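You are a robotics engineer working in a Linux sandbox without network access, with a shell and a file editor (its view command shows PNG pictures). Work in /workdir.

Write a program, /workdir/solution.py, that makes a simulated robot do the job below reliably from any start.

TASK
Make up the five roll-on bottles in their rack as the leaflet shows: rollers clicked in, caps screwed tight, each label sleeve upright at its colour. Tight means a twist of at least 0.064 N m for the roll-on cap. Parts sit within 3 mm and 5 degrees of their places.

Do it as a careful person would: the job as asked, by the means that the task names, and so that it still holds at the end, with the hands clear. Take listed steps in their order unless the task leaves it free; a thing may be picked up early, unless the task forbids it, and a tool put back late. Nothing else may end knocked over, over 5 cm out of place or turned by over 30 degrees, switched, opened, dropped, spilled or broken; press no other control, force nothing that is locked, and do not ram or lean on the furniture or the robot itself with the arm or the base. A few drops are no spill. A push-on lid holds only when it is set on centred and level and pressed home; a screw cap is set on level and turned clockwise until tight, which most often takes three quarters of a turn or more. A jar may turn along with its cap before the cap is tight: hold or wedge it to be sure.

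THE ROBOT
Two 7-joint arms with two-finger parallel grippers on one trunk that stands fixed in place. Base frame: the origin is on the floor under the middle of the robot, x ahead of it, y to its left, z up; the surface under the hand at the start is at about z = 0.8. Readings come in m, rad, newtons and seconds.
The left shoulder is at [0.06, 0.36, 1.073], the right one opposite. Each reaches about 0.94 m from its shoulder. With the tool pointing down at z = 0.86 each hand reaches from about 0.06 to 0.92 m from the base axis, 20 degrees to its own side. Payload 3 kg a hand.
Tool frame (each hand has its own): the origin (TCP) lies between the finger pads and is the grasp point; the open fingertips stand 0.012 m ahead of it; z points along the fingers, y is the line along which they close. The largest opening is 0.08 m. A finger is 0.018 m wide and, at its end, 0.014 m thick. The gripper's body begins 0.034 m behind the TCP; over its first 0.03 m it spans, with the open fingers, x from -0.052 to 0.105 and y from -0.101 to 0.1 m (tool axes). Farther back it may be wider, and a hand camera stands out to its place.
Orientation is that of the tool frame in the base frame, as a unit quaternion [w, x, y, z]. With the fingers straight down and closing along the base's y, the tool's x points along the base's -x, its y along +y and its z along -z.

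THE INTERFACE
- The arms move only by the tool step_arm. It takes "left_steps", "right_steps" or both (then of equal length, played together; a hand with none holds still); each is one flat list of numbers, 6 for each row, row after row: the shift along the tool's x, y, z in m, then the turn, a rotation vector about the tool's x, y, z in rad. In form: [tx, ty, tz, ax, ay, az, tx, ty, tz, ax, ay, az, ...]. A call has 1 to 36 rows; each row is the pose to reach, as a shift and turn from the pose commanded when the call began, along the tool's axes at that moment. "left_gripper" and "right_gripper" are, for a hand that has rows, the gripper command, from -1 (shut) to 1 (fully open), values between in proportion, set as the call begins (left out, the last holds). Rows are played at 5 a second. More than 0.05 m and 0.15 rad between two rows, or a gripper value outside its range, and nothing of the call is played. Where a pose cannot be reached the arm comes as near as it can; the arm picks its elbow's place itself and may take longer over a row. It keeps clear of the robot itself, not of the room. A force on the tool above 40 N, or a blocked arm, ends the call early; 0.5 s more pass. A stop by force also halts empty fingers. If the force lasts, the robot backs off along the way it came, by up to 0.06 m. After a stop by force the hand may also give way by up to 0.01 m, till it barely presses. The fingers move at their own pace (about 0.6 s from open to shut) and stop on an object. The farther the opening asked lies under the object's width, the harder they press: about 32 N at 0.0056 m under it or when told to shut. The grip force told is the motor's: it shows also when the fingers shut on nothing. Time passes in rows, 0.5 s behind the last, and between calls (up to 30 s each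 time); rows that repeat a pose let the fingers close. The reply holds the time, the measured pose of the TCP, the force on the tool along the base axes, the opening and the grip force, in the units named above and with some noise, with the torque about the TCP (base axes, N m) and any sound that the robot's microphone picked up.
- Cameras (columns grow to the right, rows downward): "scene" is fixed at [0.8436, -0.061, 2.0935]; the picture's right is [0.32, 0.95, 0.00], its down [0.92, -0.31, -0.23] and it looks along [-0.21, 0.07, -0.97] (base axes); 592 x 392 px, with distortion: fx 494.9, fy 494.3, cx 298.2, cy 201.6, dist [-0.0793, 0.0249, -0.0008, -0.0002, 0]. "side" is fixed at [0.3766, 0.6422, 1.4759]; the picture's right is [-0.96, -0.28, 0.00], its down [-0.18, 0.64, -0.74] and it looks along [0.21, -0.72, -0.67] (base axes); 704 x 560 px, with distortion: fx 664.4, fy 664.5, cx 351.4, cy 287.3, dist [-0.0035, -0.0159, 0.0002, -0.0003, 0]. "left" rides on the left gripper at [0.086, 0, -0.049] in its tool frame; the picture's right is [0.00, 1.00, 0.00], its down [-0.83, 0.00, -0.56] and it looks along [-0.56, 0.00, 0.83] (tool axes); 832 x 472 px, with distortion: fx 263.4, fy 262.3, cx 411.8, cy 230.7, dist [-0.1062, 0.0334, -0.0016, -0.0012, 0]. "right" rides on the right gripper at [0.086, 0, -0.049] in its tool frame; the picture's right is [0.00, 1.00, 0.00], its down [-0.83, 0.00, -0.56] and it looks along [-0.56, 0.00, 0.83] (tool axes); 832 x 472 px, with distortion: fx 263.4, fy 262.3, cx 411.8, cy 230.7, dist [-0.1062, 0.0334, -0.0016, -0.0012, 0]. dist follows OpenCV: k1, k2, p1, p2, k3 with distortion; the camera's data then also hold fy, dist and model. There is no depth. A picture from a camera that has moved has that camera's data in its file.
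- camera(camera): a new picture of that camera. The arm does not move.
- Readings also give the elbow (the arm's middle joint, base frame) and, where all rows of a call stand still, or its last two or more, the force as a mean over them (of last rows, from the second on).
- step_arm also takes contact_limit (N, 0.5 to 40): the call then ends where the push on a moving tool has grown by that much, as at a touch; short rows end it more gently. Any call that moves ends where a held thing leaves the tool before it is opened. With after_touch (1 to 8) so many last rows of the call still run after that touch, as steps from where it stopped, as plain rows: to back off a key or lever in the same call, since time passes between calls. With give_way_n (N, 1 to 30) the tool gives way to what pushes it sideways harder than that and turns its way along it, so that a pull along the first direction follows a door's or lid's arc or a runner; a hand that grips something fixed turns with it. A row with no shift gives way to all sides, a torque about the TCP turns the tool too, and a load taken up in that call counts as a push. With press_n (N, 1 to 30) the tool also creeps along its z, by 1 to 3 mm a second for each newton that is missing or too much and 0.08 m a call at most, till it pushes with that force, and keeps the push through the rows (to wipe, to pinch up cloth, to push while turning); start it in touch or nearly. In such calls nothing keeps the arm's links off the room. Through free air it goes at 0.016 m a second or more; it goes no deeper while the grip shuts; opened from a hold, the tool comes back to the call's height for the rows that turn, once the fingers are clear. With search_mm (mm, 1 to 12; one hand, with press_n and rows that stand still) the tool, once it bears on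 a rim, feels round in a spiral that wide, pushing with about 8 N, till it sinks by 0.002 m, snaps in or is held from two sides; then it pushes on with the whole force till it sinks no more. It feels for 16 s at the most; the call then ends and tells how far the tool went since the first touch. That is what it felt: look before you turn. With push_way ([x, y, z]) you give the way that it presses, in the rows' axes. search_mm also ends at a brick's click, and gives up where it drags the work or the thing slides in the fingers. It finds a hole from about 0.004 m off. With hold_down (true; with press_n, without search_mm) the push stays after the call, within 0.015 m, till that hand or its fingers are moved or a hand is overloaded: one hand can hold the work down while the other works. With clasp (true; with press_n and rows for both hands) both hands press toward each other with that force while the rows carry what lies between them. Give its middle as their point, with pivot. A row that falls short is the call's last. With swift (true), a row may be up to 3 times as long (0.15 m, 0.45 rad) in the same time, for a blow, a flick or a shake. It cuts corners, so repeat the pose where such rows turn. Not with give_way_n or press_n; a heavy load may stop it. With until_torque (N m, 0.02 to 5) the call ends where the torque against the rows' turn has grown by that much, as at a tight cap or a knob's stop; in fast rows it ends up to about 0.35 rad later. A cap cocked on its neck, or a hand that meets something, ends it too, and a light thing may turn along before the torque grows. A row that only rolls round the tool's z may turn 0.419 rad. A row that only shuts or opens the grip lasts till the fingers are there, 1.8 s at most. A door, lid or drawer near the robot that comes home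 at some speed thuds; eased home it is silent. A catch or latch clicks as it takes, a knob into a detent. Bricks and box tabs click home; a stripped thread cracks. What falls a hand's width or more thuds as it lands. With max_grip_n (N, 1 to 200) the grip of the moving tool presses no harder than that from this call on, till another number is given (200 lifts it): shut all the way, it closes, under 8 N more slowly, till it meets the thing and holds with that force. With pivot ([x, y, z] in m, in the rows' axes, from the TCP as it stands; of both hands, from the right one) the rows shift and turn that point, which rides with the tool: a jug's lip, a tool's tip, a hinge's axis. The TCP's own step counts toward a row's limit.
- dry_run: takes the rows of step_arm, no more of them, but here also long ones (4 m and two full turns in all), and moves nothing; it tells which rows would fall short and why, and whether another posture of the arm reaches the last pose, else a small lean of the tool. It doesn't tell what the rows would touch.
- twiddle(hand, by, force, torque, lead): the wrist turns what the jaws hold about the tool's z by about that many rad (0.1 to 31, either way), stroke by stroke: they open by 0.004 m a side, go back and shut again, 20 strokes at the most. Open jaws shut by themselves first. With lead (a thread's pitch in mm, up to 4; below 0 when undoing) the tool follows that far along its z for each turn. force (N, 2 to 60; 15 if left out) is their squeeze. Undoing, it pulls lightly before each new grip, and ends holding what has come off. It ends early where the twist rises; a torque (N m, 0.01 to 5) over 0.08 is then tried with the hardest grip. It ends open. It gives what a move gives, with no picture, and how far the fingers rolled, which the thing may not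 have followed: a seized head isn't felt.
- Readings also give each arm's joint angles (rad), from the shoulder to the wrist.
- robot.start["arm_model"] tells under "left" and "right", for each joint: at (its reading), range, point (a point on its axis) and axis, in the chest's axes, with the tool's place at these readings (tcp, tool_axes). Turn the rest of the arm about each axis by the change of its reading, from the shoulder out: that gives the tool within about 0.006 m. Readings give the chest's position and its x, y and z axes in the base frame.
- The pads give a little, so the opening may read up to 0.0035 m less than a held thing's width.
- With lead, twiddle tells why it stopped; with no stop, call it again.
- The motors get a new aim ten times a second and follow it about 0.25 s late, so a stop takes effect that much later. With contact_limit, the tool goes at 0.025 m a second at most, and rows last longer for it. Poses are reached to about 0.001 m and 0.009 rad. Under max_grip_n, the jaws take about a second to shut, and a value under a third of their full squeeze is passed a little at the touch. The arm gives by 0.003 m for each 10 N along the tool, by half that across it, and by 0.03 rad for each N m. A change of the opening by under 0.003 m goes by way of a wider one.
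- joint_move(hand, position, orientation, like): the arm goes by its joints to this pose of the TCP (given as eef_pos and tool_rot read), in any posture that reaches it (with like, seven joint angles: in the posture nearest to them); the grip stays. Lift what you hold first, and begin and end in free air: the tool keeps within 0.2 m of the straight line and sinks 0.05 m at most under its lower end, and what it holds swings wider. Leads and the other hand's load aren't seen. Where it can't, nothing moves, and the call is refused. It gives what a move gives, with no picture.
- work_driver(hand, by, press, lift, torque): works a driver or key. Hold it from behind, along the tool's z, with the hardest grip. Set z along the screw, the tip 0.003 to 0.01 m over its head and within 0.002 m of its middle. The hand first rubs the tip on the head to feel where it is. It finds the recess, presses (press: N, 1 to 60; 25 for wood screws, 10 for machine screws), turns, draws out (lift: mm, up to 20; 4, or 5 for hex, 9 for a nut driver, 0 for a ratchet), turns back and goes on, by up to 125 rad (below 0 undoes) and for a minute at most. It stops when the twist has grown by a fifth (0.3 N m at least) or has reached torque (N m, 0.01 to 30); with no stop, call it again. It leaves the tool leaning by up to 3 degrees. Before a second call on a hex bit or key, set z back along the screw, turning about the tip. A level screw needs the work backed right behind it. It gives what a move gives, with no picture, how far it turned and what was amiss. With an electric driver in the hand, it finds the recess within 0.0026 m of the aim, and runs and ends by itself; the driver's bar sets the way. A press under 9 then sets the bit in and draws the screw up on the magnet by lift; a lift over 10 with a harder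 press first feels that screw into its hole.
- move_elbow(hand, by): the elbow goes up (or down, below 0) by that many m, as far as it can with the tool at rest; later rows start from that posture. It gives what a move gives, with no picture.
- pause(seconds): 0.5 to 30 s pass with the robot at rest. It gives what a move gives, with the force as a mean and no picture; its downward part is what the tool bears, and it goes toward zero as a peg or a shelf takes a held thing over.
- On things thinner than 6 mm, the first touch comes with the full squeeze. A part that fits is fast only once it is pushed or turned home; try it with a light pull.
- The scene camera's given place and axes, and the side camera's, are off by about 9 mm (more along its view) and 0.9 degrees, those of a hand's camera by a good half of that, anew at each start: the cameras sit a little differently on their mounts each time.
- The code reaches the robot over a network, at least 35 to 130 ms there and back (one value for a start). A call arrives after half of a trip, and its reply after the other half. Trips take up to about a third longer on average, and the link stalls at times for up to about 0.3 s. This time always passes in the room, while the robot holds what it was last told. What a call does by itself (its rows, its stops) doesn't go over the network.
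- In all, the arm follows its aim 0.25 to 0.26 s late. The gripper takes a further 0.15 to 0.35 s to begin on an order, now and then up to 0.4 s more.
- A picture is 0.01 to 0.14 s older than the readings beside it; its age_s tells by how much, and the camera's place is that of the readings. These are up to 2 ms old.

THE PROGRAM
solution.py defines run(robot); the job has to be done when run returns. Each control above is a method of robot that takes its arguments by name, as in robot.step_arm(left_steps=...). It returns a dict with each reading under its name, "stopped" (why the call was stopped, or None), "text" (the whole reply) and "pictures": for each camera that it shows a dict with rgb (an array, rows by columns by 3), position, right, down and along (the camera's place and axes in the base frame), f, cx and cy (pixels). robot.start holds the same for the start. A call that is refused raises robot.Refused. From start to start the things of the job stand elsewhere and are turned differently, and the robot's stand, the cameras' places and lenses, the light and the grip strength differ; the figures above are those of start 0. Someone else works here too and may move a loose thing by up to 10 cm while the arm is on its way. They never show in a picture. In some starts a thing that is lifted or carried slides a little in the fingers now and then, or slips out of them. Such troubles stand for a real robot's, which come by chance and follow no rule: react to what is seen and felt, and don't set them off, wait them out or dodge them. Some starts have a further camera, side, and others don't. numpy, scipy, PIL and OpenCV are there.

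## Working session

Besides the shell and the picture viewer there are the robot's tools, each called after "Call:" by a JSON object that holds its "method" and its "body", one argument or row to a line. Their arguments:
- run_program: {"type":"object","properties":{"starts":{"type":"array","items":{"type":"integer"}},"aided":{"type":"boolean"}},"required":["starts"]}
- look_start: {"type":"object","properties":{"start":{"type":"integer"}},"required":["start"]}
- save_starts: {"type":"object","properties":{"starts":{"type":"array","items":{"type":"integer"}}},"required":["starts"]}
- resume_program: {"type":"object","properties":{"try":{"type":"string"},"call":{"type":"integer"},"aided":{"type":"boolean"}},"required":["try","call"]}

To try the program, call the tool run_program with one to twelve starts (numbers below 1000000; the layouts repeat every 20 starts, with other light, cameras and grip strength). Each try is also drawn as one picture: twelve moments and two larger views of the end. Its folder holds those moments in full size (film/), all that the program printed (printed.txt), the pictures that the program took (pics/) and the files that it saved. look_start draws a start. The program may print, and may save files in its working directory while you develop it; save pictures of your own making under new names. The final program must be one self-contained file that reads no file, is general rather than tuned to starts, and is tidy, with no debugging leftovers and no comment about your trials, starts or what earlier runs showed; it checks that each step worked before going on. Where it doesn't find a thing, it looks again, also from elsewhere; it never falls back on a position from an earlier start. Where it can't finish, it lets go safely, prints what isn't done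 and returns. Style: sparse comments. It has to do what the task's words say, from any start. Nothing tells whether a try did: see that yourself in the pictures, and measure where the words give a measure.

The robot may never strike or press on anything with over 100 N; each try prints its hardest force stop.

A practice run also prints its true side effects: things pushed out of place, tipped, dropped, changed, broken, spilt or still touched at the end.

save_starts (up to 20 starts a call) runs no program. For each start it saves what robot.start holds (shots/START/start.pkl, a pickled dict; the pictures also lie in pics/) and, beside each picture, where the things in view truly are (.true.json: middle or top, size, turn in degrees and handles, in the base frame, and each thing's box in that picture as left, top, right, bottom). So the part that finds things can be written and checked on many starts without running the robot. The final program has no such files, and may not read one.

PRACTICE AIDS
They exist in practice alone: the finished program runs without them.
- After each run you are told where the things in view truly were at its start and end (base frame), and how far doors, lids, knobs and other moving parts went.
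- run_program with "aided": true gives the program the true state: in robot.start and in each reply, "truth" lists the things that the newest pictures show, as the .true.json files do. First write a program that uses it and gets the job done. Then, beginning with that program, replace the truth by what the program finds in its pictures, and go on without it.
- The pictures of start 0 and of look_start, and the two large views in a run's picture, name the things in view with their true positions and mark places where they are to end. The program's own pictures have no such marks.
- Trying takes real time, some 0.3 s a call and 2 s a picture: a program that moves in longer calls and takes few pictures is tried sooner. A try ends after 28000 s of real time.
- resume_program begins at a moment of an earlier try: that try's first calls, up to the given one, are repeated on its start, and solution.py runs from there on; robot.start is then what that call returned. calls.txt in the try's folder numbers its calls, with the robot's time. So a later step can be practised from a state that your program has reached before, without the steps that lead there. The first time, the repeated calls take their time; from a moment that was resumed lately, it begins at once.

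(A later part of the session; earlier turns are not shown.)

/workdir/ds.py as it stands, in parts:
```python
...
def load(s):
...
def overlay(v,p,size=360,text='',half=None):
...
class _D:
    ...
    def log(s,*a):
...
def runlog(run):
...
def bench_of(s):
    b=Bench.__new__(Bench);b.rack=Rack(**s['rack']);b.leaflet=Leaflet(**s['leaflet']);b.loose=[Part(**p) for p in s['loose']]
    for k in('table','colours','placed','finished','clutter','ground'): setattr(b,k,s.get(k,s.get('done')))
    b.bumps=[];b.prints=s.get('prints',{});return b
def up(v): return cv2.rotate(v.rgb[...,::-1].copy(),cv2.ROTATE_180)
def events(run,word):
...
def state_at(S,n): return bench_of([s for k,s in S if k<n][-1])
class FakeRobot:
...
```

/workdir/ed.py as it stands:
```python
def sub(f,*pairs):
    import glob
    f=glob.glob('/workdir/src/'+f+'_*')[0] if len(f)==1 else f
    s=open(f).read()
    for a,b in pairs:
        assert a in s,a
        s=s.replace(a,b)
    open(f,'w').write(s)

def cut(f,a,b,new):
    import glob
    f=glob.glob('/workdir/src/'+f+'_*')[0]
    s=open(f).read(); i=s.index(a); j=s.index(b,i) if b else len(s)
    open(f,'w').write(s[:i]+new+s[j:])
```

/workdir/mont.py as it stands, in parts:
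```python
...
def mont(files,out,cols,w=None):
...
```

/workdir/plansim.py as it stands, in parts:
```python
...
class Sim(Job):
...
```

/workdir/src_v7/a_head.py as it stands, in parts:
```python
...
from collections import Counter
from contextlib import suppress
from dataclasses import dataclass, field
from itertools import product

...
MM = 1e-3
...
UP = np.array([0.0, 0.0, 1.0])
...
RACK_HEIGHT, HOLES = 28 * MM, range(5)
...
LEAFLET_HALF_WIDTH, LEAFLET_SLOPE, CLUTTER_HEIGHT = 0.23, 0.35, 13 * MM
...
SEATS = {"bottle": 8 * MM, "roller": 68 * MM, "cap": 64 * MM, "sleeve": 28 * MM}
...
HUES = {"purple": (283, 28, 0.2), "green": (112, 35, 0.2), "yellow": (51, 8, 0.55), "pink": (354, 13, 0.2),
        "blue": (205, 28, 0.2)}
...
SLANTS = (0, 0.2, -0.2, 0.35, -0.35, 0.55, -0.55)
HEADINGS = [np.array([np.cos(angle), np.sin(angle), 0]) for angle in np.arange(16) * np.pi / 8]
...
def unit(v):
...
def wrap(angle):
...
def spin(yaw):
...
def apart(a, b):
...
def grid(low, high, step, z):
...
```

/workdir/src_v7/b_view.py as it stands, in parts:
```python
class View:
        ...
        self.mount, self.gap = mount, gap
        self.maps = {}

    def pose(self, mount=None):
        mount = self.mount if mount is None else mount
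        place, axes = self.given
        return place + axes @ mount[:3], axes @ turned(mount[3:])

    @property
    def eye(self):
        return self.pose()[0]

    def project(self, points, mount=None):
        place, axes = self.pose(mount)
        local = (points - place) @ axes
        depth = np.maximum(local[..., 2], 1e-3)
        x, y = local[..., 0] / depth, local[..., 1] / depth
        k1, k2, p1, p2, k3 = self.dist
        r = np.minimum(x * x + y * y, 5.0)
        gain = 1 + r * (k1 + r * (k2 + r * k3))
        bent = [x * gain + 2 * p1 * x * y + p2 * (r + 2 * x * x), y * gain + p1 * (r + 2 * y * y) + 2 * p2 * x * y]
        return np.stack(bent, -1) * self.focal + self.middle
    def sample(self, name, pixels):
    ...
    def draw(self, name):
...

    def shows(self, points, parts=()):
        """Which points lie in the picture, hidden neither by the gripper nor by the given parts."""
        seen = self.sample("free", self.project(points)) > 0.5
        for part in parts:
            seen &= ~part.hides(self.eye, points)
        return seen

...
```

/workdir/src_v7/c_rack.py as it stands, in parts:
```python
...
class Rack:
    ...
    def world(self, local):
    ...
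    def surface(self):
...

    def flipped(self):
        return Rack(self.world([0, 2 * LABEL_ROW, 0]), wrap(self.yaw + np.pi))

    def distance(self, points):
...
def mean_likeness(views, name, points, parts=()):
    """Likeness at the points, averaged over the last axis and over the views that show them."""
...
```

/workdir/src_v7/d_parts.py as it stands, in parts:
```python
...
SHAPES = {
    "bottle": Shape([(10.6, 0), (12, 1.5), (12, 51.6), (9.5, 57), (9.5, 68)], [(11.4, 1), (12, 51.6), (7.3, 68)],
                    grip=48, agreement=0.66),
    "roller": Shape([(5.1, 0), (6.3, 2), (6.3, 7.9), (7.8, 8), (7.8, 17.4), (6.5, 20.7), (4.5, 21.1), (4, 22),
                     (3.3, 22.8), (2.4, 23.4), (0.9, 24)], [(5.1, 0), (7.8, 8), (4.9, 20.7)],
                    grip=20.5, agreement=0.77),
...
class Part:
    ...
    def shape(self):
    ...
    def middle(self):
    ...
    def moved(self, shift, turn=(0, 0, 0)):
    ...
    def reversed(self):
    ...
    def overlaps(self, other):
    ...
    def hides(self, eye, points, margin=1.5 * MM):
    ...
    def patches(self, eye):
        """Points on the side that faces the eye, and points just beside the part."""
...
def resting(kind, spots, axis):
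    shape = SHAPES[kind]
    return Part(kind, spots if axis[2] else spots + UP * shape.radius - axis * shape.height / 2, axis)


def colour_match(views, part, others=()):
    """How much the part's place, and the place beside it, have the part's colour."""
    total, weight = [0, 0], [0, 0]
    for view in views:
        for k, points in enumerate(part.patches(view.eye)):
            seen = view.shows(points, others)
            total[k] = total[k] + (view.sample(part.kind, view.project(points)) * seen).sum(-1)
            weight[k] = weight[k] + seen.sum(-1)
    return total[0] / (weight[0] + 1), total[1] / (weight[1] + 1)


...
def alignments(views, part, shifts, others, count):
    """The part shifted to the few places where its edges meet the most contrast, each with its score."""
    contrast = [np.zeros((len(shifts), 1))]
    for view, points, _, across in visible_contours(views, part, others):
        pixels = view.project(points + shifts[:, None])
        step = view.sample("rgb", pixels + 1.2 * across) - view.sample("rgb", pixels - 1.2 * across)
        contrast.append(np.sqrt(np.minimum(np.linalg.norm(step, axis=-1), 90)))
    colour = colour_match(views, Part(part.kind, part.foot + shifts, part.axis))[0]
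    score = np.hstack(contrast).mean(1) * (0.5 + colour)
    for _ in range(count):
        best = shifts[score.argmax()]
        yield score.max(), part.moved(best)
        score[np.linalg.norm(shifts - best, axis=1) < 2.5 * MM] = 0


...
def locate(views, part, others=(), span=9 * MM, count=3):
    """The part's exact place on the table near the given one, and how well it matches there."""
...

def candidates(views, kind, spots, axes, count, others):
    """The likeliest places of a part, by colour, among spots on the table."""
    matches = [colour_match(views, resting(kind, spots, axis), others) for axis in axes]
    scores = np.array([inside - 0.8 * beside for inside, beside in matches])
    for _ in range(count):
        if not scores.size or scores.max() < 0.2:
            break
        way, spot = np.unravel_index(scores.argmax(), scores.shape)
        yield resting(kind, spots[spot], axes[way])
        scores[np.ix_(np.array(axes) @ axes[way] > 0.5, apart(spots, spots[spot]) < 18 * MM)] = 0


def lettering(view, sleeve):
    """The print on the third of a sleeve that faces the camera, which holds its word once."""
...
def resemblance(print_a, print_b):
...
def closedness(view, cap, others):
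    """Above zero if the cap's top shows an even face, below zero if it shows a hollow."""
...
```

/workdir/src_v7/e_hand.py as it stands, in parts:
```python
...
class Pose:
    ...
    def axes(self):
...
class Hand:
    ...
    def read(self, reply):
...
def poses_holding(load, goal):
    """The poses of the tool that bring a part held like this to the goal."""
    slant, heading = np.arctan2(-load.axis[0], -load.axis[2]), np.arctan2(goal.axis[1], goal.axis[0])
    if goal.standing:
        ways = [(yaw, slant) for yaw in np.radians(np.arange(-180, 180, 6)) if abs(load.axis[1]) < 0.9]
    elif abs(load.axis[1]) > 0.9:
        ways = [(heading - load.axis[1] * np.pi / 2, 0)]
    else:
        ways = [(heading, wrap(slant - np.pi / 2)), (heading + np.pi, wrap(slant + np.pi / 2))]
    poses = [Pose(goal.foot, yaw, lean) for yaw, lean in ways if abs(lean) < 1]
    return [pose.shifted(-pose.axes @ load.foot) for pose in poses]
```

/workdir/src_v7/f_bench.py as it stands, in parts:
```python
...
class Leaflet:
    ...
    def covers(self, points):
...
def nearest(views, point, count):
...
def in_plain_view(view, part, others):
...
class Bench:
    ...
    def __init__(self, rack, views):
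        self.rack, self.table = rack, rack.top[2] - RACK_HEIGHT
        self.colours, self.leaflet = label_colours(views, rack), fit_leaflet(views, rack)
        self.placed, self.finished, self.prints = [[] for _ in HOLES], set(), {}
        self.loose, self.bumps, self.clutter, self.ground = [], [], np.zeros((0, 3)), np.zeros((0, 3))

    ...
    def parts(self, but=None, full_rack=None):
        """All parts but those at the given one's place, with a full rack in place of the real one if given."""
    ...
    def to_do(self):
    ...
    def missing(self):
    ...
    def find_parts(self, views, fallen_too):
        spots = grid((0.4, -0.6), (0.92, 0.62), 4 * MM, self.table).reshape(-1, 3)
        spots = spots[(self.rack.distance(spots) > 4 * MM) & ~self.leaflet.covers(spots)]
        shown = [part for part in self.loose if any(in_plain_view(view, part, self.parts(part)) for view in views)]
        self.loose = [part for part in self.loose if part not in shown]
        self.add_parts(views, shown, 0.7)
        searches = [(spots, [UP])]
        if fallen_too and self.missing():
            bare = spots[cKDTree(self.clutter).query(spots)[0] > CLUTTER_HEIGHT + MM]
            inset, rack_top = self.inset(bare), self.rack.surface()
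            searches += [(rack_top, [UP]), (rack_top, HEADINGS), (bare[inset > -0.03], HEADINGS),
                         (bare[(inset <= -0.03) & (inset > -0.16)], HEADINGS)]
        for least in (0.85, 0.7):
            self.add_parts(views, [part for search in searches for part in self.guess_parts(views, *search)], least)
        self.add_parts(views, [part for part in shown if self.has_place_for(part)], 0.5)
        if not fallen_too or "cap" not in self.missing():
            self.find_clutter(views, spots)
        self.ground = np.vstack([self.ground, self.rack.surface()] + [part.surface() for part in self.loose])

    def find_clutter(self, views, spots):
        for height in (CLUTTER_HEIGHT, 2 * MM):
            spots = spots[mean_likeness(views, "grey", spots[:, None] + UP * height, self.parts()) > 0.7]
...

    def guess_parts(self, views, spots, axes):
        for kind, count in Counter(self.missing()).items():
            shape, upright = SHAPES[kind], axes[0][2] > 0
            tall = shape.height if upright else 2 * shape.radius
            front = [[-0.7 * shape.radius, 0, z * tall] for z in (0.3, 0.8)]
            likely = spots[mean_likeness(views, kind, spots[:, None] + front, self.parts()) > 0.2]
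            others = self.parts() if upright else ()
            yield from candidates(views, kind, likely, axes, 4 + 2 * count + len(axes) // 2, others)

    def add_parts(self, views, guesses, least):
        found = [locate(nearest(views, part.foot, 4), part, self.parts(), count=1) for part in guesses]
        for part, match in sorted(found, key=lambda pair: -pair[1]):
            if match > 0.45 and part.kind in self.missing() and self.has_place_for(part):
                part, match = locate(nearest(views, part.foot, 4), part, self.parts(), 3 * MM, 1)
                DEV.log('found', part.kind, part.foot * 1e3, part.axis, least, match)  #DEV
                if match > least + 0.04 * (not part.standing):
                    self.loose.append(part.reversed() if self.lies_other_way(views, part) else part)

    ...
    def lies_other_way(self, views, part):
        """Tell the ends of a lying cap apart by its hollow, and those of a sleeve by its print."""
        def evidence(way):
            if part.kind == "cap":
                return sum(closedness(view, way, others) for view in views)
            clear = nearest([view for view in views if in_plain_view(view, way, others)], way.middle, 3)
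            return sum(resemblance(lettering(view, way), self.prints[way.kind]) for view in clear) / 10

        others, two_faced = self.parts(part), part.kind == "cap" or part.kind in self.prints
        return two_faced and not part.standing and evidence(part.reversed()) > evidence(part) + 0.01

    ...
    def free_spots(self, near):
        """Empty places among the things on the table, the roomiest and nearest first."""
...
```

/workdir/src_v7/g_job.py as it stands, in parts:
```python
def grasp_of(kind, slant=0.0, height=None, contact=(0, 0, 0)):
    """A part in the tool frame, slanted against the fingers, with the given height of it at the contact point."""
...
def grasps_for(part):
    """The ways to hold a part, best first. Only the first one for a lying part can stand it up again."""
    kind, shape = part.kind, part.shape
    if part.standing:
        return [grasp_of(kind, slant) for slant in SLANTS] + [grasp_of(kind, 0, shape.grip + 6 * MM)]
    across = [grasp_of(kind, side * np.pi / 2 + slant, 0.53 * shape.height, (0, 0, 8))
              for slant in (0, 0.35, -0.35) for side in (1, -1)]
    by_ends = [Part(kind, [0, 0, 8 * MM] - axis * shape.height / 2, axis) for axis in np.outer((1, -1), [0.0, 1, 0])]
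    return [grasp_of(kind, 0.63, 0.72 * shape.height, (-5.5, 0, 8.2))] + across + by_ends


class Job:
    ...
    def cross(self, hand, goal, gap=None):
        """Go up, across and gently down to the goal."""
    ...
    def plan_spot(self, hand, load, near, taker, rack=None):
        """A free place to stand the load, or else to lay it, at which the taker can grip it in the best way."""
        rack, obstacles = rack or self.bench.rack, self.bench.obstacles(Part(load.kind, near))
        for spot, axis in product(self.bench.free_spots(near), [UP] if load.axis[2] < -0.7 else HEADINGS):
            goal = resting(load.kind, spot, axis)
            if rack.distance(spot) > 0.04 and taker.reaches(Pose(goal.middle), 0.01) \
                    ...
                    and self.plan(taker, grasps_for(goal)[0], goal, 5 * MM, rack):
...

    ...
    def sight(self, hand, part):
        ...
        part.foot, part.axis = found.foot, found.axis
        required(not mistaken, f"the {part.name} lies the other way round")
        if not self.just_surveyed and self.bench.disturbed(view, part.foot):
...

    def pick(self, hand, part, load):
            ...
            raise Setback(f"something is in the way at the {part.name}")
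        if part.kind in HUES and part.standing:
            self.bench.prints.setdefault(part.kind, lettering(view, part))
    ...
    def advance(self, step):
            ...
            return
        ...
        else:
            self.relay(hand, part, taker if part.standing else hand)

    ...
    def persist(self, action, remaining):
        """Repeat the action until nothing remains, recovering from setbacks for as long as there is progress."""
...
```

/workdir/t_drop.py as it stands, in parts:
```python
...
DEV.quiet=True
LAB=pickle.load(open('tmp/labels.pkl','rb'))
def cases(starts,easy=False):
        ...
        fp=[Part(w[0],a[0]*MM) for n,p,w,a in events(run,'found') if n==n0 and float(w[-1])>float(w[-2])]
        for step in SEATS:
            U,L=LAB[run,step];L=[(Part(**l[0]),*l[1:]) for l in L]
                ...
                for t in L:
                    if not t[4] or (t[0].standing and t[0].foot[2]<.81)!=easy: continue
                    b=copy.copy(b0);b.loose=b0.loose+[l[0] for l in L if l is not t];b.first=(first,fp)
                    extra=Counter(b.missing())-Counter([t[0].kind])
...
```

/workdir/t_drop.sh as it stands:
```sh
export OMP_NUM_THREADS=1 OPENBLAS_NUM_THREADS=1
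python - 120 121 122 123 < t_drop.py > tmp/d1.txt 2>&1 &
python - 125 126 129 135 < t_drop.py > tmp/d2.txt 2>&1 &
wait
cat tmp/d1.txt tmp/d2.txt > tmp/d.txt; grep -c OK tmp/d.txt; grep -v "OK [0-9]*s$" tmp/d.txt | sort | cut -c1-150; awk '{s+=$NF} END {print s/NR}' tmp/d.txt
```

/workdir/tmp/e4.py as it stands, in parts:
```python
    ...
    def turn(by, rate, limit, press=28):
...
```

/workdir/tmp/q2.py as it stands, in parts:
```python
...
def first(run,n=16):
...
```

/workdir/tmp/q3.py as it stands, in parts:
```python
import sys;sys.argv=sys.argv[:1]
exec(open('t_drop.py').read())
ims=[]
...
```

View /workdir/tmp/w.png

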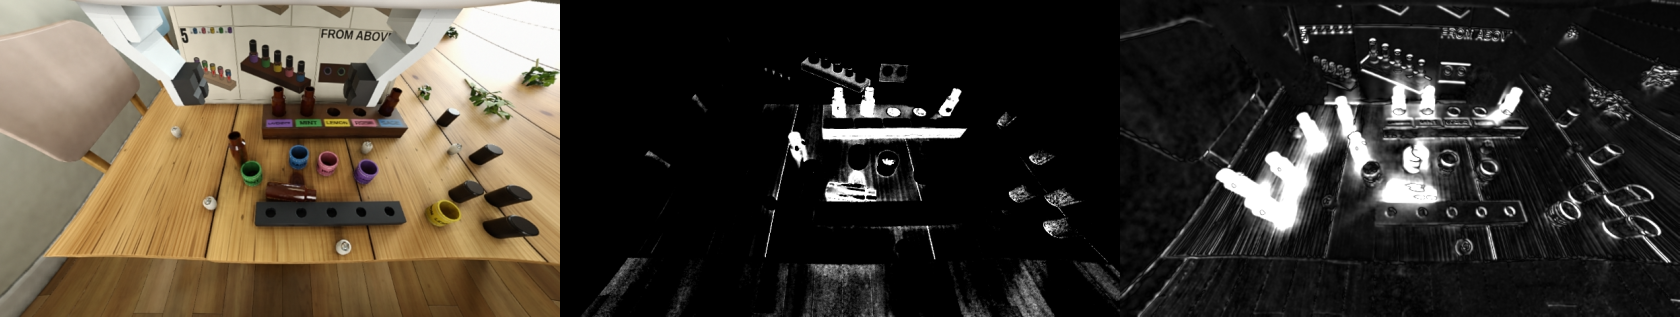

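```bash
cd /workdir && cat > tmp/q4.py <<'EOF'
import sys;A=sys.argv[1:];sys.argv=sys.argv[:1]
exec(open('t_drop.py').read())
def without(v,things):
    v.sample('free',np.zeros((1,2)));w=copy.copy(v);w.maps={**v.maps,'free':v.maps['free'].copy()}
    for pts in things:
        h=cv2.convexHull(v.project(pts).round().astype(np.int32));cv2.fillConvexPoly(w.maps['free'],h,0);cv2.polylines(w.maps['free'],[h],True,0,3)
    return w
def cm(views,part,prior):
    total,weight=[0,0],[0,0]
    for view in views:
        for k,points in enumerate(part.patches(view.eye)):
            px=view.project(points);seen=view.sample('free',px)>.5
            total[k]=total[k]+(view.sample(part.kind,px)*seen).sum(-1);weight[k]=weight[k]+seen.sum(-1)
    return total[0]/(weight[0]+prior),total[1]/(weight[1]+1)
def rank(scores,spots,axes,t):
    scores=scores.copy()
    for i in range(300):
        if scores.max()<.05: break
        way,spot=np.unravel_index(scores.argmax(),scores.shape)
        if apart(spots[spot],t[2])<14*MM and abs(axes[way]@t[0].axis)>.9: return '%3d(%.2f)'%(i,scores.max())
        scores[np.ix_(np.array(axes)@axes[way]>.5,apart(spots,spots[spot])<18*MM)]=0
    return '   none  '
for s,step,j,b,V,t in cases(A):
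    p=t[0]
    if p.standing or p.middle[2]>.82 or (s,round(t[2][0]*1e3))==(129,685) or (p.kind!=step and p.kind not in HUES): continue
    spots=grid((0.4,-0.6),(0.92,0.62),4*MM,b.table).reshape(-1,3)
    spots=spots[(b.rack.distance(spots)>4*MM)&~b.leaflet.covers(spots)]
    spots=spots[cKDTree(b.clutter).query(spots)[0]>CLUTTER_HEIGHT+MM]
    top=b.rack.surface()
    M=[without(v,[q.surface() for q in b.parts()]+[np.vstack([top,top-UP*RACK_HEIGHT])]) for v in V]
    F=[without(v,[q.surface() for q in b.first[1]]) for v in b.first[0]]
    front=[[-0.7*p.shape.radius,0,z*2*p.shape.radius] for z in (0.3,0.8)];o=[]
    for W,prior in ((V,1),(M,8)):
        l=spots[mean_likeness(W,p.kind,spots[:,None]+front,b.parts() if W is V else ())>.2]
        I,B=np.array([cm(W,resting(p.kind,l,a),prior) for a in HEADINGS]).transpose(1,0,2)
        o+=[rank(I-.8*B,l,HEADINGS,t)]
    I0,B0=np.array([cm(F,resting(p.kind,l,a),prior) for a in HEADINGS]).transpose(1,0,2)
    o+=[rank(I-.8*B-np.maximum(I0-.8*B0,0),l,HEADINGS,t),rank(I-I0-.8*np.maximum(B-B0,0),l,HEADINGS,t),rank(I-.5*B-.5*I0,l,HEADINGS,t)]
    print(s,p.kind[:3],'%4d'%(t[2][0]*1e3),j,*o,len(l),flush=True)
EOF
export OMP_NUM_THREADS=1 OPENBLAS_NUM_THREADS=1
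(python - 120 121 122 123 < tmp/q4.py > tmp/d1.txt 2>&1 & python - 125 126 129 135 < tmp/q4.py > tmp/d2.txt 2>&1 & wait); cat tmp/d1.txt tmp/d2.txt | grep -E " [0-9]{2,}\(| [5-9]\(|none|rror"; cat tmp/d1.txt tmp/d2.txt | wc -l
```

```text
120 rol  640 1  11(0.63)   1(0.85)   1(0.85)   1(0.85)   1(0.85) 3084
120 cap  577 1   6(0.67)   0(0.71)   0(0.71)   0(0.71)   0(0.75) 5680
121 rol  639 0   5(0.84)   0(0.87)   0(0.87)   0(0.87)   0(0.87) 5256
121 rol  803 1    none      none      none      none      none   5270
121 rol  639 1  11(0.68)   0(0.85)   0(0.85)   0(0.85)   0(0.85) 5238
121 rol  639 2    none     0(0.88)   0(0.88)   0(0.88)   0(0.88) 5452
121 cap  589 0    none     0(0.66)   0(0.66)   0(0.68)   0(0.72) 1414
121 cap  623 0  15(0.57)  12(0.51)   6(0.51)   6(0.51)   2(0.72) 1412
121 cap  589 1    none     0(0.66)   0(0.66)   0(0.70)   0(0.73) 5312
121 cap  623 1  36(0.50)   1(0.72)   1(0.72)   1(0.72)   1(0.74) 5289
121 cap  623 2   8(0.55)   0(0.79)   0(0.79)   0(0.79)   0(0.79) 4045
122 bot  587 0  19(0.41)  13(0.34)   6(0.33)   4(0.35)   6(0.39) 880
122 bot  587 1  25(0.40)   3(0.39)   4(0.37)   3(0.37)   2(0.37) 1395
122 bot  587 2  22(0.43)   4(0.39)   0(0.39)   0(0.40)   0(0.41) 656
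122 rol  647 1  11(0.65)   0(0.86)   0(0.86)   0(0.86)   0(0.86) 13709
122 rol  647 2   5(0.69)   0(0.88)   0(0.88)   0(0.88)   0(0.88) 12291
123 cap  662 0   5(0.75)   0(0.76)   0(0.76)   0(0.78)   0(0.78) 4752
123 cap  662 2   9(0.71)   0(0.76)   0(0.76)   0(0.79)   0(0.80) 4016
125 bot  665 0 130(0.27)  92(0.21)   1(0.47)   2(0.60)  12(0.37) 1671
125 bot  665 1 192(0.28)  54(0.32)  45(0.30)  15(0.49)  10(0.38) 4495
125 bot  665 2 180(0.26)  40(0.32)  11(0.32)   6(0.48)  11(0.33) 3191
125 cap  717 1  19(0.54)   0(0.75)   0(0.75)   0(0.75)   7(0.53) 3128
126 bot  637 0  36(0.46)  23(0.37)   4(0.36)   2(0.45)   5(0.46) 1973
126 bot  637 1 112(0.26)  51(0.24)  24(0.24)   2(0.46)   2(0.43) 1774
126 bot  637 2  39(0.38)   9(0.41)   1(0.41)   2(0.49)   2(0.48) 1596
126 rol  616 1    none     1(0.88)   1(0.88)   1(0.88)   1(0.88) 11225
129 bot  660 1  19(0.61)   2(0.61)   2(0.59)   2(0.59)   2(0.63) 1891
129 bot  660 2  10(0.64)   0(0.62)   0(0.61)   0(0.61)   0(0.63) 1116
129 rol  685 0    none      none      none      none      none   8817
129 rol  685 1    none      none      none      none      none   12633
129 rol  685 2    none      none      none      none      none   11431
135 rol  649 0    none      none      none      none      none   9556
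135 rol  649 1    none      none      none      none      none   12688
135 rol  649 2    none      none      none      none      none   11630
97
```

```bash
cd /workdir && python - <<'EOF'
exec(open('ed.py').read())
sub('a',("from contextlib import suppress\n","from contextlib import suppress\nfrom copy import copy\n"))
sub('b',("    def shows(self, points, parts=()):",'''    def without(self, things):
        """This view with the given things, each a set of points, blanked out."""
        view = copy(self)
        view.maps = {"free": self.draw("free")}
        for points in things:
            cv2.fillConvexPoly(view.maps["free"], cv2.convexHull(self.project(points).round().astype(np.int32)), 0)
        view.maps["free"] = cv2.erode(view.maps["free"], None, iterations=2)
        return view

    def shows(self, points, parts=()):'''))
sub('c',("    def flipped(self):",'''    def body(self):
        return np.vstack([self.surface(), self.surface() - UP * RACK_HEIGHT])

    def flipped(self):'''))
sub('d',("def colour_match(views, part, others=()):","def colour_match(views, part, others=(), doubt=1):"),
 ("total[0] / (weight[0] + 1), total","total[0] / (weight[0] + doubt), total"))
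cut('d',"def candidates(","    for _ in range(count):\n        if not scores.size",'''def candidates(views, kind, spots, axes, count, others=(), backdrop=()):
    """The likeliest poses of a part among the spots, by the colour that the views show there and the backdrop lacks."""
    shape = SHAPES[kind]
    front = [[-0.7 * shape.radius, 0, z * (shape.height if axes[0][2] else 2 * shape.radius)] for z in (0.3, 0.8)]
    spots = spots[mean_likeness(views, kind, spots[:, None] + front, others) > 0.2]
    scores = np.zeros((len(axes), len(spots)))
    for way, axis in enumerate(axes):
        (inside, beside), (old_inside, old_beside) = (
            colour_match(group, resting(kind, spots, axis), others, 8 if backdrop else 1) for group in (views, backdrop))
        scores[way] = inside - old_inside - 0.8 * np.maximum(beside - old_beside, 0)
''')
sub('f',("self.placed, self.finished, self.prints = [[] for _ in HOLES], set(), {}","self.placed, self.finished, self.prints, self.backdrop = [[] for _ in HOLES], set(), {}, []"))
cut('f',"        searches = [(spots, [UP])]","        self.add_parts(views, [part for part in shown if",'''        for least in (0.85, 0.7):
            self.add_parts(views, list(self.guess_parts(views, spots, fallen_too)), least)
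''')
sub('f',("[part.surface() for part in self.loose])\n\n    def find_clutter","[part.surface() for part in self.loose])\n        self.backdrop = self.backdrop or [view.without(part.surface() for part in self.loose) for view in views]\n\n    def find_clutter"))
cut('f',"    def guess_parts(","    def add_parts(",'''    def guess_parts(self, views, spots, fallen_too):
        for kind, count in Counter(self.missing()).items():
            yield from candidates(views, kind, spots, [UP], 4 + 2 * count, self.parts())
            if fallen_too:
                known = [part.surface() for part in self.parts()]
                bare = spots[cKDTree(self.clutter).query(spots)[0] > CLUTTER_HEIGHT + MM]
                yield from candidates([view.without(known + [self.rack.body()]) for view in views], kind, bare,
                                      HEADINGS, 30, backdrop=self.backdrop)
                for axes in ([UP], HEADINGS):
                    yield from candidates([view.without(known) for view in views], kind, self.rack.surface(), axes, 20)

''')
sub('t_drop.py',("b.first=(first,fp)","b.first=(first,fp);b.backdrop=bd"),("        for step in SEATS:","        bd=[v.without(p.surface() for p in fp) for v in first]\n        for step in SEATS:"),
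("if not t[4] or","if not t[4] or (t[0].kind!=step and t[0].kind not in HUES) or"))
EOF
grep -n "inset" src/*.py; cat plansim.py; (bash t_drop.sh > tmp/dres.txt 2>&1 &)
```

```text
src/f_bench.py:107:    def inset(self, spots):
src/f_bench.py:182:        spots = spots[self.inset(spots) > 0.01]
import sys,copy
exec(open('ds.py').read())
DEV.quiet=True;DEV.checkpoint=lambda j:None
def first_state(run):
    f=open(glob.glob(f'runs/{run}')[0]+'/log.pkl','rb')
    while True:
        r=pickle.load(f)
        if r[0]=='state': return r[2]
RUNS={0:'016_start20',1:'021_start21',2:'023_start22',3:'020_start23',4:'023_start64',5:'023_start45',6:'016_start46',7:'023_start27',8:'023_start28',9:'021_start49',10:'021_start50',11:'020_start31',12:'016_start52',13:'023_start33',14:'020_start34',15:'016_start35',16:'020_start36',17:'023_start37',18:'021_start38',19:'023_start39'}
class Sim(Job):
    def note(s,*a): s.trace.append(' '.join(map(str,a)))
    def travel(s,hand,goal,gap=None):
        s.active=hand;hand.place,hand.axes=goal.place,goal.axes
    def rise(s,hand): pass
    def survey(s): s.just_surveyed=True
    def park(s,h): pass
    def pick(s,hand,part,load):
        s.just_surveyed=False
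        s.travel(hand,required(s.plan(hand,load,part,0),'no room to grip'))
        s.picks+=1
        if s.picks in s.moves and shove(s.bench,part,s.rng): s.note('moved',part.kind,part.foot);raise Setback('moved')
        hand.load=load;s.bench.loose.remove(part)
    def set_down(s,hand,goal):
        required(s.plan(hand,hand.load,goal,MM),'no room to set down');hand.load=None;s.bench.loose.append(goal);s.relays+=1;s.note('relay',goal.kind,goal.foot)
    def insert(s,hand,step,hole): s.travel(hand,required(s.plan_insertion(hand,hand.load,step,hole),f'no room to put in {step} {hole}'))
    def finish(s,hand,step,hole,just_placed=False):
        if step=='cap':
            seat=s.bench.seated(step,hole)
            free=lambda y:s.has_room(hand,Pose(seat.along(CAP_GRIP),y),opening(seat),seat)
            r=sum(next((k for k in range(17) if not free(d*.1*(k+1))),17) for d in (1,-1));s.range=min(s.range,r)
            required(r>5,'no room to turn')
            s.bench.rack=Rack(s.bench.rack.top+unit(at(seat.foot-hand.shoulder,0))*.9*MM,s.bench.rack.yaw)
        s.bench.finished.add((step,hole))
    def pull_rack(s,*a):
        r=s.bench.rack;Job.pull_rack(s,*a)
        if s.bench.rack is not r: s.note('pull',(s.bench.rack.top-r.top)*1e3,sum(map(len,s.bench.placed)));s.pulls.append((int(apart(s.bench.rack.top,r.top)*1e3),sum(map(len,s.bench.placed))))
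Hand.play=lambda s,*a,**k:None
Hand.go=Hand.settle=Hand.look=lambda s,*a,**k:None
Bench.find_rack=lambda s,v:True
def fits(b,p,gap):
    return b.rack.distance(p.foot)>p.shape.radius+gap and b.leaflet.distance(p.foot)>.04 and (not len(b.clutter) or apart(b.clutter,p.foot).min()>p.shape.radius-MM) and all(apart(o.foot,p.foot)>o.shape.radius+p.shape.radius+gap for o in b.loose if o is not p)
def shove(b,p,rng):
    old=p.foot
    for _ in range(100):
        p.foot=old+spin(rng.uniform(0,7))[:,0]*rng.uniform(.04,.1)
        if fits(b,p,GAP) and b.inset([p.foot])[0]>-.1 and p.foot[0]>b.clutter[:,0].min()-.02:
            b.ground=np.vstack([b.ground,p.surface()]);return True
    p.foot=old
GAP=3*MM
def make(seed,shuffle):
    rng=np.random.default_rng(seed);b=bench_of(first_state(RUNS[seed%20]));b.placed=[[] for _ in HOLES];b.finished=set()
    for kind in b.missing():
        p=Part(kind,b.loose[0].foot);b.loose.append(p);shove(b,p,rng)
    if shuffle:
        for p in b.loose*2:
            old=p.foot
            for _ in range(50):
                p.foot=old+at(rng.uniform(-.06,.06,2),0)
                if fits(b,p,18*MM) and b.inset([p.foot])[0]>0: break
            else: p.foot=old
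    if shuffle and seed%3==0:
        for _ in range(200):
            r=Rack(b.rack.top+spin(rng.uniform(0,7))[:,0]*rng.uniform(.04,.1),b.rack.yaw)
            if all(r.distance(p.foot)>p.shape.radius+GAP for p in b.loose) and min(b.leaflet.distance(q) for q in r.surface())>3*MM:
                b.rack=r;b.ground=np.vstack([b.ground,r.surface()]);break
    j=Sim(FakeRobot());j.bench=b;j.trace=[];j.rng=rng;j.picks=j.relays=0;j.range=99;j.pulls=[];j.moves=set(rng.integers(1,21,2)) if shuffle else ()
    return j
def trial(seed,shuffle=True):
    import io,contextlib
    j=make(seed,shuffle);o=io.StringIO();t=time.time()
    spare=max([s for s in range(-30,30) if j.in_reach(j.bench.rack,s*MM)],default=-99)
    with contextlib.redirect_stdout(o): j.work()
    out=[l for l in o.getvalue().split('\n') if l and 'moved' not in l and 'All five' not in l]
    print(seed,'FAIL' if j.bench.to_do() else 'ok','spare',spare,'relays',j.relays,'range',j.range,'pulls',j.pulls,'%.0fs'%(time.time()-t),dict(Counter(x[:60] for x in out)) or '',flush=True)
    return j
if len(sys.argv)>2:
    for seed in range(int(sys.argv[1]),int(sys.argv[2])): trial(seed,seed>=20)
```

```bash
cd /workdir && cat > tmp/q5.py <<'EOF'
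import sys;A=sys.argv[1:];sys.argv=sys.argv[:1]
exec(open('t_drop.py').read())
def ev(b,views,part):
    def evidence(way):
        if part.kind=='cap': return sum(closedness(v,way,others) for v in views)
        clear=nearest([v for v in views if in_plain_view(v,way,others)],way.middle,3)
        return sum(resemblance(lettering(v,way),b.prints[way.kind]) for v in clear)/10
    others=b.parts(part)
    return evidence(part)-evidence(part.reversed())
R={};ims=[]
for s in (120,121,122,123,125,126,129,135):
    run=f'035_start{s}';P,S=runlog(run)
    for step in ('roller','sleeve'):
        U,L=LAB[run,step];L=[Part(**l[0]) for l in L]
        for n,p in U:
            V=P[p-7:p+1];b=state_at(S,n);b.loose+=L
            for q in b.loose:
                if q.standing and (q.kind=='cap' or q.kind in b.prints):
                    inv=q.axis[2]<0;u=q.reversed() if inv else q
                    u=locate(nearest(V,u.foot,4),u,b.parts(u),3*MM,1)[0]
                    e=ev(b,V,u);R.setdefault((q.kind=='cap',bool(inv)),[]).append(e)
                    if inv or e<0: ims.append(overlay(nearest(V,u.foot,1)[0],u,150,'%d %d %.2f'%(s,inv,e),half=35))
            for v in V: v.maps={}
    for n,p,w,a in events(run,'sight'):
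        if w[0]=='cap': R.setdefault('sight',[]).append(ev(state_at(S,10**6),[P[p]],Part('cap',a[0]*MM)))
for k in R: print(k,len(R[k]),np.sort(R[k])[:14].round(3),np.median(R[k]))
mont(ims[:32],'tmp/w.png',8,150)
EOF
python - < tmp/q5.py; cat tmp/dres.txt
```

```text
(True, False) 144 [0.13 0.13 0.16 0.2  0.22 0.24 0.25 0.26 0.27 0.27 0.27 0.28 0.3  0.31] 0.6290250751781198
(False, False) 51 [-0.01 -0.01  0.    0.    0.    0.    0.01  0.01  0.01  0.01  0.02  0.02  0.02  0.02] 0.03716793
sight 37 [0.16 0.17 0.17 0.17 0.17 0.17 0.17 0.17 0.17 0.17 0.18 0.18 0.18 0.18] 0.19075606000774487
(False, True) 3 [-0.04 -0.03 -0.03] -0.03129819
(True, True) 6 [-0.92 -0.89 -0.85 -0.71 -0.7  -0.58] -0.7815585996962611
0
  File "<stdin>", line 12, in cases
  File "<stdin>", line 12, in cases
  File "<stdin>", line 25, in <module>
  File "<stdin>", line 25, in <module>
  File "<string>", line 150, in without
  File "<string>", line 150, in without
Traceback (most recent call last):
Traceback (most recent call last):
TypeError: 'module' object is not callable. Did you mean: 'copy.copy(...)'?
TypeError: 'module' object is not callable. Did you mean: 'copy.copy(...)'?
0
```

View /workdir/tmp/w.png

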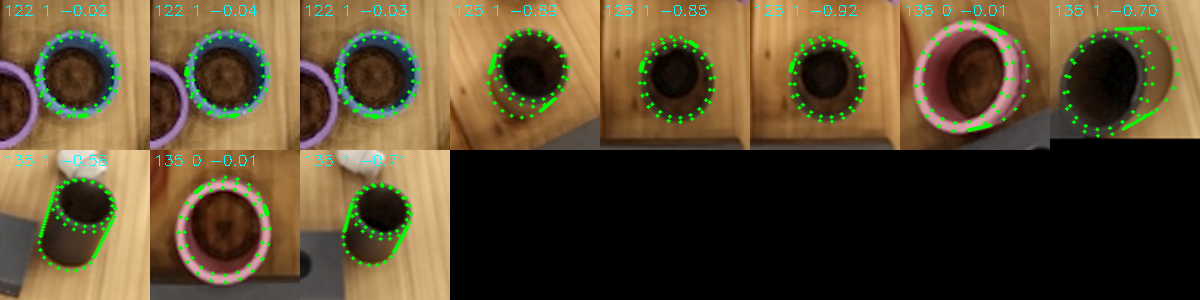

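```bash
cd /workdir && sed -i 's/^import sys,copy/import sys/; s/copy\.copy(/copy(/g' t_drop.py plansim.py && (bash t_drop.sh > tmp/dres.txt 2>&1 &) ; cat > tmp/q5.py <<'EOF'
import sys;A=sys.argv[1:];sys.argv=sys.argv[:1]
exec(open('t_drop.py').read())
R={};B={}
def diff(v,u,pr): return resemblance(lettering(v,u),pr)-resemblance(lettering(v,u.reversed()),pr)
rows=[]
for s in (120,121,122,123,125,126,129,135):
    run=f'035_start{s}';P,S=runlog(run)
    U,L=LAB[run,'sleeve'];L=[Part(**l[0]) for l in L]
    for n,p in U:
        V=P[p-7:p+1];b=state_at(S,n);b.loose+=L
        for q in b.loose:
            if q.standing and q.kind in b.prints:
                u=locate(nearest(V,q.foot,4),q,b.parts(q),3*MM,1)[0]
                for v in V:
                    if in_plain_view(v,u,b.parts(u)): rows.append([abs(unit(v.eye-u.middle)@u.axis),np.linalg.norm(v.eye-u.middle),diff(v,u,b.prints[u.kind])])
    for n,p,w,a in events(run,'sight'):
        if w[0] in HUES:
            u=Part(w[0],a[0]*MM);B.setdefault(w[0],[]).append((P[p+1],u))
            R.setdefault('sight',[]).append((abs(unit(P[p].eye-u.middle)[2]),abs(unit(P[p+1].eye-u.middle)[2]),diff(P[p],u,lettering(P[p+1],u))))
rows=np.array(rows)
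for lo,hi in((0,.6),(.6,.7),(.7,.8),(.8,.9),(.9,.95),(.95,1)):
    r=rows[(rows[:,0]>lo)&(rows[:,0]<=hi)];print(lo,hi,len(r),r[:,1].mean().round(2),np.percentile(r[:,2],[0,10,50,90]))
print(np.percentile(R['sight'],[0,10,50,100],axis=0).T)
for k in B: print(k,np.percentile([diff(v,u,lettering(v2,u2)) for v,u in B[k] for v2,u2 in B[k] if v is not v2],[0,10,50,90]))
EOF
python - < tmp/q5.py
```

```text
0 0.6 71 0.44 [-0.11 -0.    0.19  0.28]
0.6 0.7 50 0.33 [-0.1   0.04  0.2   0.29]
0.7 0.8 51 0.29 [-0.07 -0.    0.16  0.3 ]
0.8 0.9 59 0.25 [-0.1   0.07  0.18  0.28]
0.9 0.95 15 0.23 [-0.06  0.01  0.1   0.15]
0.95 1 58 0.22 [-0.09 -0.03  0.02  0.12]
[[ 0.85  0.87  0.88  0.91]
 [ 0.52  0.56  0.6   0.7 ]
 [-0.06  0.09  0.29  0.45]]
pink [-0.14  0.04  0.21  0.51]
purple [-0.11 -0.04  0.29  0.46]
yellow [0.19 0.28 0.43 0.52]
blue [-0.08 -0.03  0.42  0.53]
green [0.29 0.3  0.38 0.44]
```

```bash
cd /workdir && python - <<'EOF'
exec(open('ed.py').read())
sub('d',('''    @property
    def middle(self):''','''    @property
    def upright(self):
        return self.axis[2] > 0.9

    @property
    def middle(self):'''))
sub('e',("        ways = [(yaw, slant) for yaw in np.radians(np.arange(-180, 180, 6)) if abs(load.axis[1]) < 0.9]",
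"        lean = slant if goal.upright else wrap(slant + np.pi)\n        ways = [(yaw, lean) for yaw in np.radians(np.arange(-180, 180, 6)) if abs(load.axis[1]) < 0.9]"))
sub('g',('''    """The ways to hold a part, best first. Only the first one for a lying part can stand it up again."""
    kind, shape = part.kind, part.shape
    if part.standing:
        return [grasp_of(kind, slant) for slant in SLANTS] + [grasp_of(kind, 0, shape.grip + 6 * MM)]
''','''    """The ways to hold a part, best first. Only the first one for a fallen part can give it a quarter turn."""
    kind, shape = part.kind, part.shape
    righting = grasp_of(kind, 0.63, 0.72 * shape.height, (-5.5, 0, 8.2))
    if part.upright:
        return [grasp_of(kind, slant) for slant in SLANTS] + [grasp_of(kind, 0, shape.grip + 6 * MM)]
    if part.standing:
        return [load.reversed() for load in [righting] + grasps_for(part.reversed())]
'''),("    return [grasp_of(kind, 0.63, 0.72 * shape.height, (-5.5, 0, 8.2))] + across + by_ends","    return [righting] + across + by_ends"),
("taker if part.standing else hand","taker if part.upright else hand"),
("        if part.kind in HUES and part.standing:","        if part.kind in HUES and part.upright and not self.bench.hides(view.eye, part):"),
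("        for spot, axis in product(self.bench.free_spots(near), [UP] if load.axis[2] < -0.7 else HEADINGS):",
 "        axes = [UP] if load.axis[2] < -0.7 else HEADINGS if load.axis[2] < 0.83 else [-UP]\n        for spot, axis in product(self.bench.free_spots(near), axes):"),
('the {part.name} lies the other way round','the {part.name} is the other way round'),("lies_other_way","is_reversed"))
sub('d',('''    return Part(kind, spots if axis[2] else spots + UP * shape.radius - axis * shape.height / 2, axis)''',
'''    return Part(kind, spots + UP * (shape.height / 2 if axis[2] else shape.radius) - axis * shape.height / 2, axis)'''))
sub('f',("lies_other_way","is_reversed"),
("self.placed, self.finished, self.prints, self.backdrop = [[] for _ in HOLES], set(), {}, []","self.placed, self.finished = [[] for _ in HOLES], set()\n        self.strayed, self.prints, self.backdrop = set(), {}, []"),
("        self.add_parts(views, shown, 0.7)\n","        self.add_parts(views, shown, 0.7)\n        self.strayed.update(self.missing() if fallen_too else ())\n"),
('"""Tell the ends of a lying cap apart','"""Tell the ends of a strayed cap apart'),
('''            clear = nearest([view for view in views if in_plain_view(view, way, others)], way.middle, 3)
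            return sum(resemblance(lettering(view, way), self.prints[way.kind]) for view in clear) / 10
''','''            side_on = [view for view in views if abs(unit(view.eye - way.middle) @ way.axis) < 0.9]
            clear = nearest([view for view in side_on if in_plain_view(view, part, others)], way.middle, 4)
            return sum(resemblance(lettering(view, way), self.prints[way.kind]) for view in clear) / 10
'''),
('''        others, two_faced = self.parts(part), part.kind == "cap" or part.kind in self.prints
        return two_faced and not part.standing and evidence(part.reversed()) > evidence(part) + 0.01''',
'''        others, in_doubt = self.parts(part), part.kind in self.strayed & {"cap", *self.prints}
        return in_doubt and evidence(part.reversed()) > evidence(part) + (0.04 if part.standing else 0.01)'''))
sub('ds.py',("b.bumps=[];b.prints","b.bumps=[];b.strayed=set();b.backdrop=[];b.prints"))
EOF
cat > t_plan.py <<'EOF'
import sys;A=sys.argv[1:];sys.argv=sys.argv[:1]
exec(open('plansim.py').read())
import io,contextlib
LAB=pickle.load(open('tmp/labels.pkl','rb'))
def states(run):
    f=open(f'runs/{run}/log.pkl','rb');S=[]
    while f.peek():
        r=pickle.load(f)
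        if r[0]=='state': S.append(r[1:])
    return S
def step_of(k): return 'sleeve' if k in HUES else k
def setup(run,step,t,S):
    U,L=LAB[run,step];b=state_at(pickle.loads(pickle.dumps(S)),U[0][0]);order=list(SEATS);k=order.index(step)
    b.loose=[p for p in b.loose if order.index(step_of(p.kind))>k and not p.overlaps(t)]+[t]
    hole=b.colours.index(t.kind) if step=='sleeve' else min(HOLES,key=lambda h:apart(b.rack.hole(h),t.middle))
    b.placed=[order[:k+(h!=hole)] for h in HOLES];b.finished={(s,h) for h in HOLES for s in b.placed[h]}
    b.ground=np.vstack([b.ground,t.surface()])
    j=Sim(FakeRobot());j.bench=b;j.trace=[];j.picks=j.relays=0;j.range=99;j.pulls=[];j.moves=();return j
def attempt(j,step):
    o=io.StringIO();b=j.bench
    left=lambda:sum(s==step for s,h in b.to_do())
    with contextlib.redirect_stdout(o): j.persist(j.act,left)
    return ('FAIL' if left() else 'ok'),j.relays,j.pulls,dict(Counter(x[9:60] for x in o.getvalue().split('\n') if x)) or ''
for s in A:
    run=f'035_start{s}';S=states(run)
    for step in SEATS:
        for l in LAB[run,step][1]:
            t=Part(**l[0])
            if l[4] and step_of(t.kind)==step:
                t0=time.time();r=attempt(setup(run,step,t,S),step)
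                if r[0]!='ok' or r[1]>1 or r[2] or r[3]: print(s,t.kind,(t.middle*1e3).round(),l[3],*r,'%.0fs'%(time.time()-t0),flush=True)
EOF
sleep 420; cat tmp/dres.txt; wc -l tmp/d1.txt tmp/d2.txt
```

```text
  27 tmp/d1.txt
  19 tmp/d2.txt
  46 total
```

```bash
cd /workdir && OMP_NUM_THREADS=1 timeout 570 python - 120 121 122 123 125 126 129 135 < t_plan.py; cat tmp/d1.txt tmp/d2.txt | grep -v "OK [0-9]*s$"; wc -l tmp/d1.txt tmp/d2.txt
```

```text
120 roller [640.  38. 808.] 90 ok 3 []  1s
121 cap [590.   5. 812.] 90 FAIL 3 [] {'a cap is out of reach.': 7} 4s
121 cap [624.  20. 812.] 90 ok 3 []  2s
122 bottle [587.  53. 812.] 90 FAIL 1 [] {'a bottle is out of reach.': 7} 4s
122 roller [647. -27. 808.] 90 ok 4 []  3s
122 roller [704.  23. 837.] 127 FAIL 0 [] {'the rack is out of reach.': 7} 3s
123 cap [663.  65. 812.] 90 ok 2 []  2s
123 cap [ 714. -271.  812.] 90 ok 2 []  1s
125 bottle [663.   0. 812.] 90 FAIL 1 [] {'the rack is out of reach.': 7} 10s
125 roller [677. -89. 808.] 90 FAIL 28 []  9s
126 roller [615. 205. 808.] 90 ok 2 []  1s
129 bottle [659. 262. 812.] 90 ok 2 []  2s
129 roller [742. 196. 840.] 0 ok 2 []  22s
121 roller [803. 420. 808.] 1 MISS ('FALSE', 'roller', array([765., 217., 836.]), False) 31s
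121 cap [589.   5. 812.] 0 MISS 29s
125 bottle [665.  -1. 812.] 1 MISS 27s
126 bottle [637. 162. 812.] 0 MISS 60s
126 bottle [637. 162. 812.] 1 MISS 26s
126 bottle [637. 162. 812.] 2 MISS 25s
  32 tmp/d1.txt
  22 tmp/d2.txt
  54 total
```

```bash
cd /workdir && cat > t_plan2.py <<'EOF'
import sys;B=sys.argv[1:];sys.argv=sys.argv[:1]
exec(open('t_plan.py').read())
ST={s:states(f'035_start{s}') for s in (120,121,122,123,125,126,129,135)}
def case(seed):
    rng=np.random.default_rng(seed);s=list(ST)[seed%8];run=f'035_start{s}';step=list(SEATS)[seed//8%4]
    kind=rng.choice(list(HUES)) if step=='sleeve' else step
    j=setup(run,step,Part(kind,np.array([0.,0,0])),ST[s]);b=j.bench;b.loose.pop();b.ground=b.ground[:-1]
    def free(p):
        f=np.vstack([p.surface(),p.moved(p.axis*-MM).surface()]);top=p.middle[2]>b.rack.top[2]
        return (top or b.rack.distance(f).min()>0) and cKDTree(b.clutter[:,:2]).query(f[:,:2])[0].min()>1.3*MM and not b.leaflet.covers(f).any() and all(o.distance(f).min()>0 for o in b.parts())
    mode=rng.choice(['roll','top','inv'],p=[.7,.2,.1])
    if mode=='inv' and step in('bottle','roller'): mode='roll'
    while True:
        a=spin(rng.uniform(0,7))[:,0]
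        if mode=='top': p=resting(kind,b.rack.world([rng.uniform(-.12,.12),rng.uniform(-.028,-.01),0]),UP if rng.random()<.7 else a)
        else:
            p=resting(kind,np.array([rng.uniform(.55,.75),b.rack.top[1]+rng.uniform(-.25,.25),b.table]),-UP if mode=='inv' else a)
        if free(p): break
    hit=False
    if mode=='roll':
        for _ in range(int(rng.uniform(0,80))):
            q=p.moved(np.cross(a,UP)*MM)
            if not free(q): hit=True;break
            p=q
    return setup(run,step,p,ST[s]),step,p,mode,hit
if B:
  for seed in (range(int(B[0]),int(B[1])) if len(B)==2 else map(int,B)):
    j,step,p,mode,hit=case(seed);b=j.bench;t0=time.time();f=p.surface();d=(b.rack.distance(f).min()*1e3,cKDTree(b.clutter[:,:2]).query(f[:,:2])[0].min()*1e3)
    loc=((p.middle-b.rack.top)@spin(b.rack.yaw)*1e3).round()[:2]
    r=attempt(j,step)
    print(seed,step,mode,int(p.standing),loc,'rack %.0f tray %.0f'%d,*r,'%.0fs'%(time.time()-t0),flush=True)
EOF
cat tmp/dres.txt; OMP_NUM_THREADS=1 timeout 570 python - 0 128 < t_plan2.py > tmp/p.txt; grep -c " ok" tmp/p.txt; grep FAIL tmp/p.txt | cut -c1-140
```

```text
90
2 bottle roll 0 [188.   3.] rack 23 tray 169 FAIL 1 [] {'a bottle is out of reach.': 7} 4s
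4 bottle roll 0 [194.  41.] rack 49 tray 199 FAIL 1 [] {'a bottle is out of reach.': 7} 24s
8 roller roll 0 [-83. -64.] rack 20 tray 71 FAIL 2 [] {'the rack is out of reach.': 7} 4s
9 roller top 0 [ 25. -14.] rack 0 tray 124 FAIL 0 [] {'the rack is out of reach.': 7} 3s
10 roller roll 0 [181.  18.] rack 39 tray 203 FAIL 0 [] {'a roller is out of reach.': 7} 1s
30 sleeve roll 0 [-95. -52.] rack 0 tray 63 FAIL 0 [] {'the rack is out of reach.': 7} 3s
41 roller roll 0 [ -73. -145.] rack 103 tray 2 FAIL 0 [] {'a roller is out of reach.': 7} 2s
46 roller roll 0 [ -18. -175.] rack 130 tray 1 FAIL 0 [] {'a roller is out of reach.': 7} 4s
47 roller top 0 [ -8. -26.] rack 0 tray 168 FAIL 3 [(52, 9)] {'a roller is out of reach.': 6} 20s
49 cap roll 0 [ -78. -137.] rack 87 tray 2 FAIL 1 [] {'a cap is out of reach.': 7} 3s
58 sleeve top 1 [-70. -13.] rack 0 tray 128 FAIL 0 [] {'the rack is out of reach.': 7} 117s
60 sleeve roll 0 [-149.   33.] rack 1 tray 177 FAIL 0 [(26, 19)] {'a sleeve is out of reach.': 7} 3s
101 bottle roll 0 [-201.   36.] rack 38 tray 189 FAIL 0 [] {'a bottle is out of reach.': 7} 2s
```

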